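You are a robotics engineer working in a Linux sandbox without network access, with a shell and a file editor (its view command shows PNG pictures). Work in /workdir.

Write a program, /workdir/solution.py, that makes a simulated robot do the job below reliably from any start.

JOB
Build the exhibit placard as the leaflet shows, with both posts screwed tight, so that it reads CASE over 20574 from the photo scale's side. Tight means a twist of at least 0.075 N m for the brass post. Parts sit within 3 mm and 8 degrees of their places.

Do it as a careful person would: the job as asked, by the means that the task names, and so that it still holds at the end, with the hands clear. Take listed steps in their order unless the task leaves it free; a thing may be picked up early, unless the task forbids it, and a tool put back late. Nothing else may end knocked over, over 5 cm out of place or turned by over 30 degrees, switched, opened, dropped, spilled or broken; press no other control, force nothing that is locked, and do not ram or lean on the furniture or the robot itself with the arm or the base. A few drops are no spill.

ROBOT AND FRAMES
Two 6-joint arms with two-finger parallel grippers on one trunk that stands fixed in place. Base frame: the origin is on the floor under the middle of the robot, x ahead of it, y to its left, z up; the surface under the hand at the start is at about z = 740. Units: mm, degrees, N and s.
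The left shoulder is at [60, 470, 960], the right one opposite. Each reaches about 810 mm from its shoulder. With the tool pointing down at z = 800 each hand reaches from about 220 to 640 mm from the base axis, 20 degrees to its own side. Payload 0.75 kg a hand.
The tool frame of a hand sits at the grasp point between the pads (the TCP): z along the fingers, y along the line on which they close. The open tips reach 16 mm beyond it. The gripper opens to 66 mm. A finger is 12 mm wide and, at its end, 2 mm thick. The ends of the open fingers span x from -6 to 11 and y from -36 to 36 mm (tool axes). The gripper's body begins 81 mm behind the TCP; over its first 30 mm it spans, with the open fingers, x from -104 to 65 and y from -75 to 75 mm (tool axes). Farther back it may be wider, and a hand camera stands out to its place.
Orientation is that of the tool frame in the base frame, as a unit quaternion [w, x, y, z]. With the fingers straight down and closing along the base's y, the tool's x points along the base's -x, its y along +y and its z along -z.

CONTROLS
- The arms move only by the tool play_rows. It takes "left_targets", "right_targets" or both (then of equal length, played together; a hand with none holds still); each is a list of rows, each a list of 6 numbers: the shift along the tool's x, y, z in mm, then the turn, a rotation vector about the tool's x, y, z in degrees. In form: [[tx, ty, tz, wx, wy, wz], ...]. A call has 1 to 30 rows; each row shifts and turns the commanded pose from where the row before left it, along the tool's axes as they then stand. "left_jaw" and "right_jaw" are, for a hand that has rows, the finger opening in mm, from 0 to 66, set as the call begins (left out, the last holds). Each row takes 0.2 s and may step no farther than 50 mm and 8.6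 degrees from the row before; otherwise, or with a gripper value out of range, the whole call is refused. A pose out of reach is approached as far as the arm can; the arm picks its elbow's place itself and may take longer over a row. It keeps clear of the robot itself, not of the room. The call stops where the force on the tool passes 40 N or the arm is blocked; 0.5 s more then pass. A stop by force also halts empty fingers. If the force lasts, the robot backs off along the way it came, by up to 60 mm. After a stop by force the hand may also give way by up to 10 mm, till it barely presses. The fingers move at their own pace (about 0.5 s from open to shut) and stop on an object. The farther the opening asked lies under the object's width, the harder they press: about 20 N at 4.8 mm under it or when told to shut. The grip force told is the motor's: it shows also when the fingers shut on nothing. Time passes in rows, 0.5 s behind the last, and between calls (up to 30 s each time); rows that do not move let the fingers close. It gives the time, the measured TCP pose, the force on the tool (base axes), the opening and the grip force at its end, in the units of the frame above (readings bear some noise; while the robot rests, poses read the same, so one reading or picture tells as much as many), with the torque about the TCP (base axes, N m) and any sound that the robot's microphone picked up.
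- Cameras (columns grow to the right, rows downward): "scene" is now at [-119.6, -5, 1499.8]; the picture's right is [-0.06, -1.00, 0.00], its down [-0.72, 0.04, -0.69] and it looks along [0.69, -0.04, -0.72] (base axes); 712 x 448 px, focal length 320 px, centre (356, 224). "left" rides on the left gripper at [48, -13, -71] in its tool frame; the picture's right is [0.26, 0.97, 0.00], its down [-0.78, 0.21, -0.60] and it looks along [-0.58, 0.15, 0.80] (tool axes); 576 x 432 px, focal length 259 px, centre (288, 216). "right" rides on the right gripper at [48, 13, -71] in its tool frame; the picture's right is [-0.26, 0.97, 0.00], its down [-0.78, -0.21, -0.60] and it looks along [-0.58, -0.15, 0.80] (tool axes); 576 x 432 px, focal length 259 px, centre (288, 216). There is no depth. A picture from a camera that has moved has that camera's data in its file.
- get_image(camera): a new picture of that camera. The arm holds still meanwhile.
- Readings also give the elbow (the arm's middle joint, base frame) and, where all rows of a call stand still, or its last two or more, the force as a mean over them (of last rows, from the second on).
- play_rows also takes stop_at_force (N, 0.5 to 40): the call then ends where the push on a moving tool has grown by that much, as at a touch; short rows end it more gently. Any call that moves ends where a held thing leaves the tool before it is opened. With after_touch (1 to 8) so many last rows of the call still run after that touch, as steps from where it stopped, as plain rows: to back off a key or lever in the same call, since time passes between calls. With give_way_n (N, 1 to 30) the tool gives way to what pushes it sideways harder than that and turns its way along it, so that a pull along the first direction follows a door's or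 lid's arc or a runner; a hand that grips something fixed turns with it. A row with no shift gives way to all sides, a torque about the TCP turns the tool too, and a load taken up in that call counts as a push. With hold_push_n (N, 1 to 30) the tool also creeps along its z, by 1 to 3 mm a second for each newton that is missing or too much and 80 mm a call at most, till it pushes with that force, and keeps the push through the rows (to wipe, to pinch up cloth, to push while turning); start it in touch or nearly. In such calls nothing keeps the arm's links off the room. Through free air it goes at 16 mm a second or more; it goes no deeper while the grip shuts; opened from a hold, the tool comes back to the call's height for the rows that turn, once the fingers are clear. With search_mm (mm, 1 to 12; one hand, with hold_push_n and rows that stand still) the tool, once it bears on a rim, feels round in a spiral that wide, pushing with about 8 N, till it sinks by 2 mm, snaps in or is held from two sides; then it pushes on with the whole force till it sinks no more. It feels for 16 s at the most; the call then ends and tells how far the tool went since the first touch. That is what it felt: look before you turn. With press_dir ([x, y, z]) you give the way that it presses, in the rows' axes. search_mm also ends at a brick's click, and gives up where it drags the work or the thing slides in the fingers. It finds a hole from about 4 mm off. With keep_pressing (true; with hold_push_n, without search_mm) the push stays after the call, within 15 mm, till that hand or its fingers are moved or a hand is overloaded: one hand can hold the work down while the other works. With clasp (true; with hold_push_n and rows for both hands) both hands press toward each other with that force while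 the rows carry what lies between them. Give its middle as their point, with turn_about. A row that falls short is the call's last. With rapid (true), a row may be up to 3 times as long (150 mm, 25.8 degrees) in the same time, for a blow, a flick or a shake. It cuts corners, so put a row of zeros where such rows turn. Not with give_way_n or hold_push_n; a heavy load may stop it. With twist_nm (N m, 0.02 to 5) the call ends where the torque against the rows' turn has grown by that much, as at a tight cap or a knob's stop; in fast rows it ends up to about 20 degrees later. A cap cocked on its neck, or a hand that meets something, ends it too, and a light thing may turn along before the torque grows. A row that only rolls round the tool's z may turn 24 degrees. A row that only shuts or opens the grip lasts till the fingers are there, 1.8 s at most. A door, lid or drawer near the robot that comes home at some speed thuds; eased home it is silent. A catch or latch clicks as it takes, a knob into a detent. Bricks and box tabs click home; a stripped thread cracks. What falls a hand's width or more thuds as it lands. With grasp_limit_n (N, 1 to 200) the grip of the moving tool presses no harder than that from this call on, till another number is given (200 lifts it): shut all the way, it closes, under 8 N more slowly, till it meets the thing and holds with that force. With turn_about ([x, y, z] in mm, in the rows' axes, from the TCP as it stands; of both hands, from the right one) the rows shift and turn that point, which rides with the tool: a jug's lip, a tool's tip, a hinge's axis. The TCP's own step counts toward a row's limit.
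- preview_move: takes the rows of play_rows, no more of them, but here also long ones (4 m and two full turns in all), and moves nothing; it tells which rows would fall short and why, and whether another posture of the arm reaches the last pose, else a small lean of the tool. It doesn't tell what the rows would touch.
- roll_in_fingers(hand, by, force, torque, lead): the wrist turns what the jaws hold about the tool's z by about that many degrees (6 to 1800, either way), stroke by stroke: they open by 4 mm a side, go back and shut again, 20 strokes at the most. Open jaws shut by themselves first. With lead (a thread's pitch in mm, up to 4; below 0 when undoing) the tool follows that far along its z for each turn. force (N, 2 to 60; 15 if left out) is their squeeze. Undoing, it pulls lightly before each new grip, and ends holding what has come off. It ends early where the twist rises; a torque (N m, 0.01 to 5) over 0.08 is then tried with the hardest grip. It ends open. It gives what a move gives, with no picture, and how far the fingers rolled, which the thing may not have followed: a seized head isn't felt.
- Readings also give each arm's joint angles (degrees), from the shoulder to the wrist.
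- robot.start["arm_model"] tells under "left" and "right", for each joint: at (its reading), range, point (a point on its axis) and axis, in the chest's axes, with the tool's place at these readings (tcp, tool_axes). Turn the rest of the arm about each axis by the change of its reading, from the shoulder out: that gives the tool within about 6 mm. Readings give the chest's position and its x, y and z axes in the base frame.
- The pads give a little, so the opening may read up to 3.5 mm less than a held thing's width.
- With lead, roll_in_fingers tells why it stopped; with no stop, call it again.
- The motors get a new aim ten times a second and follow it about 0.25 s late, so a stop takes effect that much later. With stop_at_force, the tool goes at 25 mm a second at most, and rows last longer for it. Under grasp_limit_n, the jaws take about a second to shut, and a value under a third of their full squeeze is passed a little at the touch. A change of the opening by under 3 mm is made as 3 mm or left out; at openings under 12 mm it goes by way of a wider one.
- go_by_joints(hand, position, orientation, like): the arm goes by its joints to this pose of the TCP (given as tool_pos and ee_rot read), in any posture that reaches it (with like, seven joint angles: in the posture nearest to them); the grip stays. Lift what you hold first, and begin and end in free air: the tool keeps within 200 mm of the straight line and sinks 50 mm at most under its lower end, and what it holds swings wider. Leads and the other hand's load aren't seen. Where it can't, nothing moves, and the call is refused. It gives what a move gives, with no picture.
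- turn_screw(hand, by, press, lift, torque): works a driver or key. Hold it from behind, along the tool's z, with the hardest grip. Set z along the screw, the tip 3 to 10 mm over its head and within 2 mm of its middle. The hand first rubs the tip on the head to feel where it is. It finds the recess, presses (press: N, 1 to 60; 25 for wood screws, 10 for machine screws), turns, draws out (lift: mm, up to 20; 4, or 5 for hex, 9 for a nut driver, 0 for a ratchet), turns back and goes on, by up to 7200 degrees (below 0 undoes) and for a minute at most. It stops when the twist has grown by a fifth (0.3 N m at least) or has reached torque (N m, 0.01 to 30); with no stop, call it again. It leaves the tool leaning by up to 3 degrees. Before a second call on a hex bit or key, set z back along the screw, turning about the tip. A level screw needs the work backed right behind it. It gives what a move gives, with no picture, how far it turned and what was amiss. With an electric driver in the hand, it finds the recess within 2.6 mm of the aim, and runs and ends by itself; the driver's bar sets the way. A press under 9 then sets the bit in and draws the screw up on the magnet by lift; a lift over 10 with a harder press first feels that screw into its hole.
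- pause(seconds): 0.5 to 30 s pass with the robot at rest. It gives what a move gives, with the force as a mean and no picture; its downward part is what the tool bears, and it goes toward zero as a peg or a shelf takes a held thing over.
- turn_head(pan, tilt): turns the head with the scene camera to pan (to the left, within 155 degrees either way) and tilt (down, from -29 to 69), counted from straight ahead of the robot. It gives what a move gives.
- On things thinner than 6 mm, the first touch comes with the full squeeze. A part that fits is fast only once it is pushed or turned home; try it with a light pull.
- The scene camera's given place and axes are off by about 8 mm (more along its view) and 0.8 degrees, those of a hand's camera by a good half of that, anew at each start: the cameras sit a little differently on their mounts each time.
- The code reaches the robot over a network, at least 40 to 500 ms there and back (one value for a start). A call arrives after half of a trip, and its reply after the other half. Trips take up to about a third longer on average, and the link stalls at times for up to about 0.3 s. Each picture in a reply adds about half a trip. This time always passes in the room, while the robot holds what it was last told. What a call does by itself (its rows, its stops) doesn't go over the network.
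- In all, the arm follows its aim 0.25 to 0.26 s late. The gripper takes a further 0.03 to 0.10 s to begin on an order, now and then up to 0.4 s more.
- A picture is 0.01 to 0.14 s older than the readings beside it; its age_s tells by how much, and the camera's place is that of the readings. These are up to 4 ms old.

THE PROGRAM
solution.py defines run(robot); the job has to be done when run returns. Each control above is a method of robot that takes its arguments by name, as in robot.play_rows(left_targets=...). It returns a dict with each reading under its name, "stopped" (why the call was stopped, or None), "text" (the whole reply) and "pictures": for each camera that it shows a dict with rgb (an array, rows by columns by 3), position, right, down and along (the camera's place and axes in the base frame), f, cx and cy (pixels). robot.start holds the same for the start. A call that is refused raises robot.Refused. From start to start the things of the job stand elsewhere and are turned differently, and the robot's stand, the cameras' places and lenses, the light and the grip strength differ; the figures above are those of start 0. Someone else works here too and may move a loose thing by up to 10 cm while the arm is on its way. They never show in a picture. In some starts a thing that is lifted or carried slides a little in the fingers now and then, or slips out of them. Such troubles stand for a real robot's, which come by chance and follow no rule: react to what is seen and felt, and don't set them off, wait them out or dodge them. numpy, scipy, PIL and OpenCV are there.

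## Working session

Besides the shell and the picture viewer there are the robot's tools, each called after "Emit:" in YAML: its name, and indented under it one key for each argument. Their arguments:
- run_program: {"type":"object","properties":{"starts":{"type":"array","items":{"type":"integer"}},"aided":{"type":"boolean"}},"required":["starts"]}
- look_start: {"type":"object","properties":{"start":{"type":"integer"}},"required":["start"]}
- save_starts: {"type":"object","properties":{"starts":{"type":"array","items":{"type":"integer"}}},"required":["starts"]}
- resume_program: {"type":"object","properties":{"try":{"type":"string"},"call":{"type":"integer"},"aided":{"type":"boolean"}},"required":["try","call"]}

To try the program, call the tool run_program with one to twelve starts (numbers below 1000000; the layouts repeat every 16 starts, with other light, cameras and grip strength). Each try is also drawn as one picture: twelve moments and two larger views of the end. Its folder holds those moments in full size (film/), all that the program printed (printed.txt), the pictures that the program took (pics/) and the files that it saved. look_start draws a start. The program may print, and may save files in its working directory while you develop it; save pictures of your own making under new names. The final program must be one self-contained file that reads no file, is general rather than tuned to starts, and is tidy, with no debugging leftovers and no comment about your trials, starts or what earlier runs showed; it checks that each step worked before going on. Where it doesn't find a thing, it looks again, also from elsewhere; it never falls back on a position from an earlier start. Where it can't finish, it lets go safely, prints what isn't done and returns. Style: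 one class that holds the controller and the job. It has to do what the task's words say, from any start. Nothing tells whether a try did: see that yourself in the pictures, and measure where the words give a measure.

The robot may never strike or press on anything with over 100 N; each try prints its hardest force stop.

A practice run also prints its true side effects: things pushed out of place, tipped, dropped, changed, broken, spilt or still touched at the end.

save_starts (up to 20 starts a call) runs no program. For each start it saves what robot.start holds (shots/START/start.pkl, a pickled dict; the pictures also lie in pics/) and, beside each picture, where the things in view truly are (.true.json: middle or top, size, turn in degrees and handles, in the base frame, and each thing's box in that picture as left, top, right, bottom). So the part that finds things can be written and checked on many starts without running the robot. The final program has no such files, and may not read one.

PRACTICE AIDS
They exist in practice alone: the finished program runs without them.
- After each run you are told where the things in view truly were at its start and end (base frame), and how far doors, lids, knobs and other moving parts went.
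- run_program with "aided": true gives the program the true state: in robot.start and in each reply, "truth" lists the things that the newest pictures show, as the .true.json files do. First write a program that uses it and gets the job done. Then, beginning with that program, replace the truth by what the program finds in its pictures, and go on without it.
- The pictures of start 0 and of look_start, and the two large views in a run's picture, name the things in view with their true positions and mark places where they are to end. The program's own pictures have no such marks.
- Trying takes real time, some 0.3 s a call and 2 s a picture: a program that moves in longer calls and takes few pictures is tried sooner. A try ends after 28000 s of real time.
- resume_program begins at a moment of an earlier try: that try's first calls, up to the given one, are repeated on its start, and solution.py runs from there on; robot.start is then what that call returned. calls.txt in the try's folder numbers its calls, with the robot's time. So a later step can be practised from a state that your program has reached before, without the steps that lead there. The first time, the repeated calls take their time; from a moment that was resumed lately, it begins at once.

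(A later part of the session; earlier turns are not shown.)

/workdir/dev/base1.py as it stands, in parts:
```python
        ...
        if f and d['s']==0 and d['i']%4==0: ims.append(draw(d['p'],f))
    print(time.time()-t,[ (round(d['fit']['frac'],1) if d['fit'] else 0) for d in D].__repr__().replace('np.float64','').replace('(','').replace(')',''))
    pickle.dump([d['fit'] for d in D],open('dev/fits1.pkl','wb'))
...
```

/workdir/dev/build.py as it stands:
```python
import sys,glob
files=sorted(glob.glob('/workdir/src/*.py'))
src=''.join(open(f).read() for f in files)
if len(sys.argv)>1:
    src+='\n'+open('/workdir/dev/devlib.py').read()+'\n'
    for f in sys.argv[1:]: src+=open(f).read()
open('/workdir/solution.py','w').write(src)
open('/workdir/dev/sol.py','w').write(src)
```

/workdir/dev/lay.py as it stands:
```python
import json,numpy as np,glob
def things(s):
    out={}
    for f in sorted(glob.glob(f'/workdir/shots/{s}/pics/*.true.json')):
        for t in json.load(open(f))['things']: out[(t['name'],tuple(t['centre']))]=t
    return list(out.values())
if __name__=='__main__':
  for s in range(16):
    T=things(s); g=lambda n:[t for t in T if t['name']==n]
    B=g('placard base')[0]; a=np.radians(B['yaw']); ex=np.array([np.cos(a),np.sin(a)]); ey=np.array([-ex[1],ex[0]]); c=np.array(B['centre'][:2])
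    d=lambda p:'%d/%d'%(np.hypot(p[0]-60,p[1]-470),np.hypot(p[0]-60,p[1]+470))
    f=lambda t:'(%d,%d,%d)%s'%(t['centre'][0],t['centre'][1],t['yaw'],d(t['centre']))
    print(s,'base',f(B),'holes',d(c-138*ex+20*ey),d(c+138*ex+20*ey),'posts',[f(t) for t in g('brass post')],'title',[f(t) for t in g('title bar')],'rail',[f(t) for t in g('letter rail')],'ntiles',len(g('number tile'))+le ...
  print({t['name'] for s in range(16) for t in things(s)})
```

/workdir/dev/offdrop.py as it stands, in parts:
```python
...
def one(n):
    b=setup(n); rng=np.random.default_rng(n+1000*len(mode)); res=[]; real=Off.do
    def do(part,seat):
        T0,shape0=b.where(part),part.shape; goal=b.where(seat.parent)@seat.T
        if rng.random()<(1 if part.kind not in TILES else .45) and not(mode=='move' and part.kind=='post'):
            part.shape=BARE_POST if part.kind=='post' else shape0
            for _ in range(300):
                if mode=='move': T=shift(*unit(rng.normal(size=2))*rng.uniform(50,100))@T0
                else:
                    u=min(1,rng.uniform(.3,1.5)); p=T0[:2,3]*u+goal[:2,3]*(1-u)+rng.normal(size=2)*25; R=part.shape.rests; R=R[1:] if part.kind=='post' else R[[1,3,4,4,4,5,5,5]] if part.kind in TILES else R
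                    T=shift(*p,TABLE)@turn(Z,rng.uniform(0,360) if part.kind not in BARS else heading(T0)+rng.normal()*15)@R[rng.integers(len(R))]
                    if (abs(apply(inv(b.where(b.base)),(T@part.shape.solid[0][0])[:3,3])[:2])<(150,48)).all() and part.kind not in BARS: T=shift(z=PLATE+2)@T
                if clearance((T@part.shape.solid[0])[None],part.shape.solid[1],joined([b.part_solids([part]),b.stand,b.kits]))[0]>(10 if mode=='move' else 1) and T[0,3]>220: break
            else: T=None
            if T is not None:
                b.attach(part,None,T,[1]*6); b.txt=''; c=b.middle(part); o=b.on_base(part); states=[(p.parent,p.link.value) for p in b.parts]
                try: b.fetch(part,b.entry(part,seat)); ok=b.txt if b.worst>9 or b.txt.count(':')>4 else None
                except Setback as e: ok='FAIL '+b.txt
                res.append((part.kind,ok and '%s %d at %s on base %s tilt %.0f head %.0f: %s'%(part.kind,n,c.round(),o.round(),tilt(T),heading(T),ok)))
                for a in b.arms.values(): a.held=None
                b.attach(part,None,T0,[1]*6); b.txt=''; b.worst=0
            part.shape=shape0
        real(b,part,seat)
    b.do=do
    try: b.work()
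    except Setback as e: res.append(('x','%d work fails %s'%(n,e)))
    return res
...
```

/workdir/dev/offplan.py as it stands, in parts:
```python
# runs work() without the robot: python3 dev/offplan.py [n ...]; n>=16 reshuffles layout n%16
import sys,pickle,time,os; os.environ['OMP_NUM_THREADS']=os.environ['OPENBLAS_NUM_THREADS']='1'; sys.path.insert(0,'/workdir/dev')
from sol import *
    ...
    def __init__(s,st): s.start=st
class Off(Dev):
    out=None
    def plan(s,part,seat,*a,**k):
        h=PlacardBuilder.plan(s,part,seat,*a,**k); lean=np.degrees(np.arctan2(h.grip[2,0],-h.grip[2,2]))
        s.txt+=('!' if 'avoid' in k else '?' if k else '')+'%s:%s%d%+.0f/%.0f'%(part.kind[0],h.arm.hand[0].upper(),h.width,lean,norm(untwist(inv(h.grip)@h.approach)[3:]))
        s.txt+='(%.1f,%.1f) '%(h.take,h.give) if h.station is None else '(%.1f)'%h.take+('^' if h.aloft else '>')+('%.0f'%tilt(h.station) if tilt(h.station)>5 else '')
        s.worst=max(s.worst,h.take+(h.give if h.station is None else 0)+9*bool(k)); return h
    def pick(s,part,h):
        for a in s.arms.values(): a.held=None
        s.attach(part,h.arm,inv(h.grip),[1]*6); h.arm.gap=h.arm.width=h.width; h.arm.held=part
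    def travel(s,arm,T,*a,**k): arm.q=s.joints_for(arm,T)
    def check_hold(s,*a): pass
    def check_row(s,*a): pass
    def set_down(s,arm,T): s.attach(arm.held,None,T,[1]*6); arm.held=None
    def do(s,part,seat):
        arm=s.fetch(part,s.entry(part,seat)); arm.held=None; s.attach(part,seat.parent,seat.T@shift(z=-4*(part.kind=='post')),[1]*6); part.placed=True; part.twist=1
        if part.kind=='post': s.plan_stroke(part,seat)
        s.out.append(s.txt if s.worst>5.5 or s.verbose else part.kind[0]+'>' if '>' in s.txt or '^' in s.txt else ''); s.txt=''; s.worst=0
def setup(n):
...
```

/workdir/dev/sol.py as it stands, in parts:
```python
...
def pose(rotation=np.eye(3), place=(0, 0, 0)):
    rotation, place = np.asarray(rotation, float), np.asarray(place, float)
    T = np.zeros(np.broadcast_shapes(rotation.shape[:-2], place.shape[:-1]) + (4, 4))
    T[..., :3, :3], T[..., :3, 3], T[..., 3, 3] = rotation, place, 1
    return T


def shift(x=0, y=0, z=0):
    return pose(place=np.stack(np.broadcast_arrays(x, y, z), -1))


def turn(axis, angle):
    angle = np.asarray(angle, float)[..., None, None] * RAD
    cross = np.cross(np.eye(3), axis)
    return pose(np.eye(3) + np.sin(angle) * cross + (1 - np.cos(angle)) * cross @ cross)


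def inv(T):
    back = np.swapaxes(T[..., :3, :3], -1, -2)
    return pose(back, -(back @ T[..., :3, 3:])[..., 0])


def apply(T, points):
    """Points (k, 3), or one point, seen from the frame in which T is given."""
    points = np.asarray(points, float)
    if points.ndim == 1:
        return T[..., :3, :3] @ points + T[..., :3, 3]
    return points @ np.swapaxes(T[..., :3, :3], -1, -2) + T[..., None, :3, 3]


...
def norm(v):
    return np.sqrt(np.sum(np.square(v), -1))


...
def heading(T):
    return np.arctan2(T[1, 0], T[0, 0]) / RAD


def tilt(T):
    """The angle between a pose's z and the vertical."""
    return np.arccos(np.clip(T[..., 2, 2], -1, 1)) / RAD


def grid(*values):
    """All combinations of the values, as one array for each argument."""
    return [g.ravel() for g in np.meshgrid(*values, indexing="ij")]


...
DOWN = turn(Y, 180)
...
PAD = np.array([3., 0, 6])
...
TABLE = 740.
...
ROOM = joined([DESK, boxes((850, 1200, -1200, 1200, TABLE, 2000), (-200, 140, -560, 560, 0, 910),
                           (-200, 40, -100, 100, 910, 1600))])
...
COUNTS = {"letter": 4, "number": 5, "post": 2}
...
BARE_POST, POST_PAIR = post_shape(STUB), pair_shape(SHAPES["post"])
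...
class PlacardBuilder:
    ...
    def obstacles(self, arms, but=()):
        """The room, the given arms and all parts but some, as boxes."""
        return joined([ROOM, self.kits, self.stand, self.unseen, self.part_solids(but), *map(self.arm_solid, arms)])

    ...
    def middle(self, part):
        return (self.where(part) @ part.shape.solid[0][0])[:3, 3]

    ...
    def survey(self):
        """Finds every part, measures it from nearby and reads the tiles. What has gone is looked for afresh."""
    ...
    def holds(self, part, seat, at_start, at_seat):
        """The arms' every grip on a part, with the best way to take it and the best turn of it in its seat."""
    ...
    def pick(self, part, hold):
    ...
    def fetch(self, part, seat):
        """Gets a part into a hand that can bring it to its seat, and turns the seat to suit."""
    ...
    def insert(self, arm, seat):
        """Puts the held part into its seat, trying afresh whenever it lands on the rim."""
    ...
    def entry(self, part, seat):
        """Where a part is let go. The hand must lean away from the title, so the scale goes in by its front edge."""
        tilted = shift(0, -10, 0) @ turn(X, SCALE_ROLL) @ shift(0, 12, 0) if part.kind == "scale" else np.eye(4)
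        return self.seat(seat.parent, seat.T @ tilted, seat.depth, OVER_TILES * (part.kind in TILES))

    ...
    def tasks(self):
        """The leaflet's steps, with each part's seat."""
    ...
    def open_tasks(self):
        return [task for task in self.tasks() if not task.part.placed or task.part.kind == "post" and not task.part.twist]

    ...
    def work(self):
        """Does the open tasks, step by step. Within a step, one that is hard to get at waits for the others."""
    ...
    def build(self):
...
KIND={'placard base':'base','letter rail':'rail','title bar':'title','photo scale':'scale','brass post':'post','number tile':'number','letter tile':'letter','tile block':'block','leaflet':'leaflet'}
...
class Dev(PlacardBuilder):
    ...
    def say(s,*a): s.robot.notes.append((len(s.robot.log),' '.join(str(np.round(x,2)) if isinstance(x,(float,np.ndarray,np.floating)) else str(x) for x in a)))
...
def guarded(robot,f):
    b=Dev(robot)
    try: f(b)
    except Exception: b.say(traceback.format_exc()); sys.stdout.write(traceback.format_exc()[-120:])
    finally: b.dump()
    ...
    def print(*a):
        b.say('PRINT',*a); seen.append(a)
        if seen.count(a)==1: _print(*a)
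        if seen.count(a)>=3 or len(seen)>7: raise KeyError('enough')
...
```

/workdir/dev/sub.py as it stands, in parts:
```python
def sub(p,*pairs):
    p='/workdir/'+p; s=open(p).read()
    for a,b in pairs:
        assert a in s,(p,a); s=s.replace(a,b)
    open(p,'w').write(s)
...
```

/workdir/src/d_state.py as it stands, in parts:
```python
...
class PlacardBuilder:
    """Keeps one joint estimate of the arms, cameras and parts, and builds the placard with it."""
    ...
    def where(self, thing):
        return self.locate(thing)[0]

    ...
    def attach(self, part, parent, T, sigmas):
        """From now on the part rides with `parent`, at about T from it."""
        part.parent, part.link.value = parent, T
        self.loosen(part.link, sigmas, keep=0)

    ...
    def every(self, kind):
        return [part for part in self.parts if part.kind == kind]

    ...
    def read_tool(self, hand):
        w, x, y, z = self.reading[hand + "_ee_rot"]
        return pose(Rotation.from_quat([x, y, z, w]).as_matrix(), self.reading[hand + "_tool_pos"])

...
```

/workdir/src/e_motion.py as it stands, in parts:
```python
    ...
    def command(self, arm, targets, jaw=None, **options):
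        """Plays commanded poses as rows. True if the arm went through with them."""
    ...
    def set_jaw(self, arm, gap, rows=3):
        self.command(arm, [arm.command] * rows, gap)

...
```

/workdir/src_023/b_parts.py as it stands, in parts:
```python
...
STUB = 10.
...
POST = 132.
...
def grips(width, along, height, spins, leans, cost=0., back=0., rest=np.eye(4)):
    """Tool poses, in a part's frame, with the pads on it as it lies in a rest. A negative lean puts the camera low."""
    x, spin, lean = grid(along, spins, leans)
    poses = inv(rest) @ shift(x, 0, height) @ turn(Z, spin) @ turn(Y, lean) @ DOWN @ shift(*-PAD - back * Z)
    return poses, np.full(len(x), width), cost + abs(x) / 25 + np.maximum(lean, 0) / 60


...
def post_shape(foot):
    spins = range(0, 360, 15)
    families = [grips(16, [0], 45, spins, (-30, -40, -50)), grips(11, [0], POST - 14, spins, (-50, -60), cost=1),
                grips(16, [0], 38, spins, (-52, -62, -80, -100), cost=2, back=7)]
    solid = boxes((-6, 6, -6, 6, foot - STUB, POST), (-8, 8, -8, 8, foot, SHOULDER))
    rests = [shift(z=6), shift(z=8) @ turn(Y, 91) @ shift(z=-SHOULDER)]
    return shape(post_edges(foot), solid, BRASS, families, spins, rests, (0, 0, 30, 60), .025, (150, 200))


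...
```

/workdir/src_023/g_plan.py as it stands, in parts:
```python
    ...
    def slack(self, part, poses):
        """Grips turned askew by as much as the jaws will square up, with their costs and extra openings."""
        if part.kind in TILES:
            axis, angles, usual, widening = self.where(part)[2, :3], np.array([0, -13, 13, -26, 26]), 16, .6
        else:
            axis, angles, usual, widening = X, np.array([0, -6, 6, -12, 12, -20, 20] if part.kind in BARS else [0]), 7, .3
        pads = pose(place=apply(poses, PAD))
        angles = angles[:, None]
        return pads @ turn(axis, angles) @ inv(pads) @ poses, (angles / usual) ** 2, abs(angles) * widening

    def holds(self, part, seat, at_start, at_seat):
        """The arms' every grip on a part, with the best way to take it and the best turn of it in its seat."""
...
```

```bash
cd /workdir && time python3 dev/offdrop.py drop 2>&1 | grep -E "FAIL|^\{|fails|Error" | cut -c1-130
```

```text
post 0 at [ 464. -256.  748.] on base [296.  34.   9.] tilt 91 head -104: FAIL 
post 0 at [ 499. -365.  748.] on base [282. 127.   9.] tilt 91 head 49: FAIL 
title 0 at [627. -72. 751.] on base [ 33. 168.  11.] tilt 90 head -87: FAIL 
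post 1 at [ 573. -130.  748.] on base [147. 141.   9.] tilt 91 head 41: FAIL 
post 1 at [ 724. -222.  748.] on base [311. 174.   9.] tilt 91 head -156: FAIL 
number 1 at [657.  52. 746.] on base [ 21. 160.   6.] tilt 90 head -61: FAIL 
post 2 at [ 467. -148.  748.] on base [229.  89.   9.] tilt 91 head -15: FAIL 
post 3 at [531.   4. 748.] on base [35. 85.  9.] tilt 91 head -95: FAIL 
post 3 at [ 574. -246.  748.] on base [268.  84.   9.] tilt 91 head -134: FAIL 
letter 3 at [ 527. -128.  746.] on base [79. 97.  6.] tilt 90 head -24: FAIL 
post 4 at [542. -28. 774.] on base [ 37. -29.  35.] tilt 91 head 133: FAIL 
post 4 at [ 515. -196.  748.] on base [203. -47.   9.] tilt 91 head 130: FAIL 
post 5 at [ 627. -119.  748.] on base [139. 113.   9.] tilt 91 head 156: FAIL 
post 5 at [ 555. -142.  748.] on base [241.  59.   9.] tilt 91 head -130: FAIL 
title 5 at [633.  74. 751.] on base [-26. 161.  11.] tilt 90 head -93: FAIL 
post 6 at [ 384. -239.  748.] on base [110. -81.   9.] tilt 91 head 99: FAIL 
post 6 at [ 435. -278.  748.] on base [197. -93.   9.] tilt 91 head 166: FAIL 
post 8 at [ 432. -117.  748.] on base [195.  50.   9.] tilt 91 head -4: FAIL 
number 8 at [514. 164. 746.] on base [-103.   94.    6.] tilt 90 head -129: FAIL 
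title 8 at [574. -34. 751.] on base [119. 121.  11.] tilt 90 head -83: FAIL 
post 9 at [555. -92. 748.] on base [-5. 69.  9.] tilt 91 head 114: FAIL 
letter 9 at [362.  72. 746.] on base [-137.  -98.    6.] tilt 90 head -172: FAIL 
title 9 at [571. -24. 758.] on base [-12. 113.   0.] tilt 0 head 75: FAIL 
post 10 at [565. -80. 748.] on base [233.  59.   9.] tilt 91 head -92: FAIL 
post 11 at [ 588. -202.  748.] on base [261. 208.   9.] tilt 91 head -45: FAIL 
post 11 at [ 508. -292.  748.] on base [374.  81.   9.] tilt 91 head -93: FAIL 
number 11 at [627.  75. 760.] on base [-44. 205.  20.] tilt 90 head 129: FAIL 
letter 11 at [697. 260. 746.] on base [-249.  227.    6.] tilt 90 head 92: FAIL 
title 11 at [506.  36. 758.] on base [-19.  69.  36.] tilt 180 head 88: FAIL 
post 12 at [ 533. -170.  748.] on base [66. 93.  9.] tilt 91 head 91: FAIL 
post 12 at [ 410. -355.  748.] on base [251. -49.   9.] tilt 91 head 105: FAIL 
post 13 at [ 602. -272.  748.] on base [311. 156.   9.] tilt 91 head -88: FAIL 
post 13 at [ 508. -248.  748.] on base [275.  38.   9.] tilt 91 head -111: FAIL 
title 13 at [575. -38. 751.] on base [ 10. 161.  11.] tilt 90 head -88: FAIL 
post 14 at [ 483. -262.  748.] on base [214.  -4.   9.] tilt 91 head -159: FAIL 
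post 14 at [ 512. -350.  748.] on base [211.  83.   9.] tilt 91 head 93: FAIL 
number 14 at [599.  -1. 760.] on base [-97. 172.  20.] tilt 90 head -99: FAIL 
letter 14 at [420. 337. 746.] on base [-401.  -40.    6.] tilt 90 head -74: FAIL 
{'post': '24/32', 'number': '4/34', 'rail': '0/16', 'letter': '4/32', 'title': '6/16', 'scale': '0/16'}
real	4m36.458s
user	8m49.280s
sys	0m1.215s
```

```bash
cd /workdir && cat > /tmp/post.py <<'E'
import sys; sys.path.insert(0,'/workdir/dev')
from offplan import *
cases=[(14,512,-350,93),(11,508,-292,-93),(13,508,-248,-111),(12,410,-355,105),(8,432,-117,-4),(2,467,-148,-15),(0,499,-365,49),(1,573,-130,41),(6,435,-278,166)]
for n,x,y,h in cases:
    b=setup(n); task=b.tasks()[1]; p=task.part; p.shape=BARE_POST
    T=shift(x,y,TABLE)@turn(Z,h+180)@BARE_POST.rests[1]; T=shift(*(np.array([x,y])-(T@BARE_POST.solid[0][0])[:2,3]))@T
    b.attach(p,None,T,[1]*6); seat=b.entry(p,task.seat); now=b.obstacles([],[p])
    H=b.holds(p,seat,now,now); H0=b.holds(p,seat,ROOM,now)
    f=lambda H:sorted([(round(h.take,1),h.arm.hand[0],int(h.width),int(tilt(h.grip@DOWN)),round(h.give,1)) for h in H if np.isfinite(h.take)])[:4]
    print(n,'%.0f'%heading(T),str(f(H)).replace('np.float64',''),'| bare table',str(f(H0)).replace('np.float64',''))
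    try: b.fetch(p,seat); print('   ',b.txt)
    except Setback as e: print('    FAIL',b.txt)
E
python3 /tmp/post.py
```

```text
14 93 [] | bare table [((3.0), 'r', 16, 80, (inf)), ((3.0), 'r', 16, 100, (inf)), ((3.8), 'r', 16, 62, (3.9)), ((4.3), 'r', 16, 52, (3.4))]
    FAIL 
11 -93 [] | bare table [((3.0), 'r', 16, 80, (inf)), ((3.0), 'r', 16, 100, (inf)), ((3.8), 'r', 16, 62, (3.9)), ((4.3), 'r', 16, 52, (3.4))]
    FAIL 
13 -111 [] | bare table [((3.0), 'r', 16, 80, (inf)), ((3.0), 'r', 16, 100, (inf)), ((3.9), 'r', 16, 62, (3.9))]
    FAIL 
12 105 [] | bare table [((3.0), 'r', 16, 80, (inf)), ((3.0), 'r', 16, 100, (inf)), ((3.8), 'r', 16, 62, (3.9)), ((4.3), 'r', 16, 52, (3.4))]
    FAIL 
8 -4 [] | bare table [((3.0), 'r', 16, 80, (inf)), ((3.0), 'r', 16, 100, (inf)), ((3.8), 'r', 16, 62, (3.9)), ((4.3), 'r', 16, 52, (3.4))]
    FAIL 
2 -15 [] | bare table [((3.0), 'r', 16, 80, (inf)), ((3.0), 'r', 16, 100, (inf)), ((3.8), 'r', 16, 62, (3.9)), ((4.3), 'r', 16, 52, (3.4))]
    FAIL 
0 49 [] | bare table [((3.0), 'r', 16, 80, (inf)), ((3.0), 'r', 16, 100, (inf)), ((3.9), 'r', 16, 62, (3.9)), ((4.3), 'r', 16, 52, (3.4))]
    FAIL 
1 41 [] | bare table [((5.7), 'r', 16, 62, (3.9)), ((6.1), 'r', 16, 52, (3.4))]
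    FAIL 
6 166 [] | bare table [((3.0), 'r', 16, 80, (inf)), ((3.0), 'r', 16, 100, (inf)), ((3.8), 'r', 16, 62, (3.9)), ((4.3), 'r', 16, 52, (3.4))]
    FAIL 
```

```bash
cd /workdir && cat > /tmp/p3.py <<'E'
import sys; sys.path.insert(0,'/workdir/dev')
from sub import *
sub('src/b_parts.py',
('''    families = [grips(16, [0], 45, spins, (-30, -40, -50)), grips(11, [0], POST - 14, spins, (-50, -60), cost=1),
                grips(16, [0], 38, spins, (-52, -62, -80, -100), cost=2, back=7)]
''','''    families = [grips(16, [0], 45, spins, (-30, -40, -50)), grips(11, [0], POST - 14, spins, (-50, -60), cost=1)]
    if foot == STUB:
        families += [grips(16, [0], 38, spins, (-52, -62, -80, -100), cost=2, back=7)]
        families += [grips(11, [0], pad, spins, (-60, -85, -115), cost=2, back=7) for pad in (80, POST - 14)]
'''))
sub('src/g_plan.py',
('''        pads = pose(place=apply(poses, PAD))
        angles = angles[:, None]
        return pads @ turn(axis, angles) @ inv(pads) @ poses, (angles / usual) ** 2, abs(angles) * widening
''','''        pads = pose(place=apply(poses, PAD))
        angles, narrow = (column[:, None] for column in grid(angles, (0, 1)))
        return (pads @ turn(axis, angles) @ inv(pads) @ poses, (angles / usual) ** 2 + 2.5 * narrow,
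                abs(angles) * widening - 9 * narrow)
'''),
('with their costs and extra openings."""','wide or narrow, with costs and extra openings."""'))
sub('dev/offdrop.py',
('''                except Setback as e: ok='FAIL '+b.txt
''','''                except Setback as e:
                    for a in b.arms.values(): a.held=None
                    b.attach(part,None,T,[1]*6); del b.do; c2=copy.deepcopy(b); b.do=do; k=part.number; c2.parts[k].failures=1; step=c2.open_tasks()[0].step
                    c2.open_tasks=lambda: [t for t in PlacardBuilder.open_tasks(c2)] if not c2.parts[k].placed else []
                    try: c2.work(); ok='later '+c2.txt
                    except Setback as e: ok='FAIL '+b.txt
'''),
("b=setup(n); rng","b=setup(n); b.robot=b.reading=None; b.say=len; rng"))
E
python3 /tmp/p3.py; python3 dev/build.py dev/e12.py; sed -i 's/b.robot=b.reading=None; b.say=len; //' dev/offdrop.py; sed -i 's/^class Off(Dev):/class Off(Dev):\n    def __deepcopy__(s,memo):\n        import copy; c=Off.__new__(Off); memo[id(s)]=c\n        for sh in [*SHAPES.values(),BARE_POST,s.robot,s.reading]: memo[id(sh)]=sh\n        c.__dict__.update(copy.deepcopy(s.__dict__,memo)); return c/' dev/offplan.py; time timeout 570 python3 dev/offdrop.py drop 2>&1 | grep -E "FAIL|^\{|fails|Error" | cut -c1-130
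```

```text
post 0 at [ 464. -256.  748.] on base [296.  34.   9.] tilt 91 head -104: FAIL 
title 0 at [627. -72. 751.] on base [ 33. 168.  11.] tilt 90 head -87: FAIL 
post 1 at [ 724. -222.  748.] on base [311. 174.   9.] tilt 91 head -156: FAIL 
number 1 at [657.  52. 746.] on base [ 21. 160.   6.] tilt 90 head -61: FAIL 
post 3 at [531.   4. 748.] on base [35. 85.  9.] tilt 91 head -95: FAIL 
post 3 at [ 574. -246.  748.] on base [268.  84.   9.] tilt 91 head -134: FAIL 
letter 3 at [ 527. -128.  746.] on base [79. 97.  6.] tilt 90 head -24: FAIL 
post 4 at [542. -28. 774.] on base [ 37. -29.  35.] tilt 91 head 133: FAIL 
post 5 at [ 627. -119.  748.] on base [139. 113.   9.] tilt 91 head 156: FAIL 
post 5 at [ 555. -142.  748.] on base [241.  59.   9.] tilt 91 head -130: FAIL 
title 5 at [633.  74. 751.] on base [-26. 161.  11.] tilt 90 head -93: FAIL 
post 8 at [ 432. -117.  748.] on base [195.  50.   9.] tilt 91 head -4: FAIL 
title 8 at [574. -34. 751.] on base [119. 121.  11.] tilt 90 head -83: FAIL 
post 9 at [555. -92. 748.] on base [-5. 69.  9.] tilt 91 head 114: FAIL 
title 9 at [571. -24. 758.] on base [-12. 113.   0.] tilt 0 head 75: FAIL 
post 10 at [565. -80. 748.] on base [233.  59.   9.] tilt 91 head -92: FAIL 
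post 11 at [ 508. -292.  748.] on base [374.  81.   9.] tilt 91 head -93: FAIL 
letter 11 at [697. 260. 746.] on base [-249.  227.    6.] tilt 90 head 92: FAIL 
title 11 at [506.  36. 758.] on base [-19.  69.  36.] tilt 180 head 88: FAIL 
post 12 at [ 410. -355.  748.] on base [251. -49.   9.] tilt 91 head 105: FAIL 
post 13 at [ 602. -272.  748.] on base [311. 156.   9.] tilt 91 head -88: FAIL 
post 13 at [ 508. -248.  748.] on base [275.  38.   9.] tilt 91 head -111: FAIL 
title 13 at [575. -38. 751.] on base [ 10. 161.  11.] tilt 90 head -88: FAIL 
post 14 at [ 512. -350.  748.] on base [211.  83.   9.] tilt 91 head 93: FAIL 
{'post': '15/32', 'number': '1/34', 'rail': '0/16', 'letter': '2/32', 'title': '6/16', 'scale': '0/16'}
real	5m38.532s
user	10m53.798s
sys	0m1.863s
```

```bash
cd /workdir && cat > dev/e13.py <<'E'
# lets three parts fall on their first lift or carry
_print=print
def _pick(s,part,hold):
    key=(part.kind,sum(p.placed for p in s.every(part.kind)))
    if key in s.drops and not hasattr(part.parent,'hand'): s.armed=s.drops.pop(key)
    s.say('>> pick',part.kind,part.number); PlacardBuilder.pick(s,part,hold)
def _command(s,arm,targets,jaw=None,**o):
    if s.armed is not None and arm.held and jaw is None:
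        if len(targets)>s.armed:
            k,s.armed=s.armed,None; part=arm.held
            PlacardBuilder.command(s,arm,targets[:k+1]); s.say('DROP',part.kind,part.number,s.middle(part).round())
            s.set_jaw(arm,arm.width+9,3); s.set_jaw(arm,0,4); s.dropped=part
            arm.command,arm.way,arm.synced=s.read_tool(arm.hand),np.zeros(6),False
            return False
        s.armed-=len(targets)
    return PlacardBuilder.command(s,arm,targets,jaw,**o)
def _survey(s):
    s.say('>> survey','t=%.0f'%s.reading['clock']); n=len(s.robot.log)
    try: PlacardBuilder.survey(s)
    finally:
        if s.dropped:
            p=s.dropped; c=s.middle(p); T=[t for r in s.robot.log[n:] for t in r[2].get('truth',[]) if KIND.get(t['name'])==p.kind]
            t=min(T,key=lambda t:norm(c-t['centre']),default={}); s.say('FOUND',p.kind,p.found,c.round(),'%.0f %.0f'%(heading(s.where(p)),tilt(s.where(p))),'truth',t.get('centre'),t.get('yaw'),t.get('tilt'))
Dev.pick=_pick; Dev.command=_command; Dev.survey=_survey; Dev.armed=Dev.dropped=None
def exp(b):
    global print
    seen=[]; rng=np.random.default_rng(int(abs(b.reading['left_tool_pos'][0])*10+b.reading['pictures']['scene']['rgb'][::9,::9].sum()))
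    kinds=['post','number','rail','letter','title','scale']
    b.drops={(k,int(rng.integers(COUNTS.get(k,1)))):int(rng.integers(5,26)) for k in rng.choice(kinds,3,replace=False,p=[.12,.27,.15,.22,.12,.12])}; b.say('DROPS',b.drops)
    def print(*a):
        b.say('PRINT',*a); seen.append(a)
        if 'Setback' not in a[0]: _print(*a)
        if seen.count(a)>=4 and 'arm was stopped' not in a[0] or len(seen)>11: _print(*a); raise KeyError('enough')
    b.build()
def run(robot): guarded(robot,exp)
E
python3 dev/build.py dev/e13.py && python3 -c "import sys; sys.path.insert(0,'dev'); import sol" && cp -r src src_024
```

```text
(no output)
```

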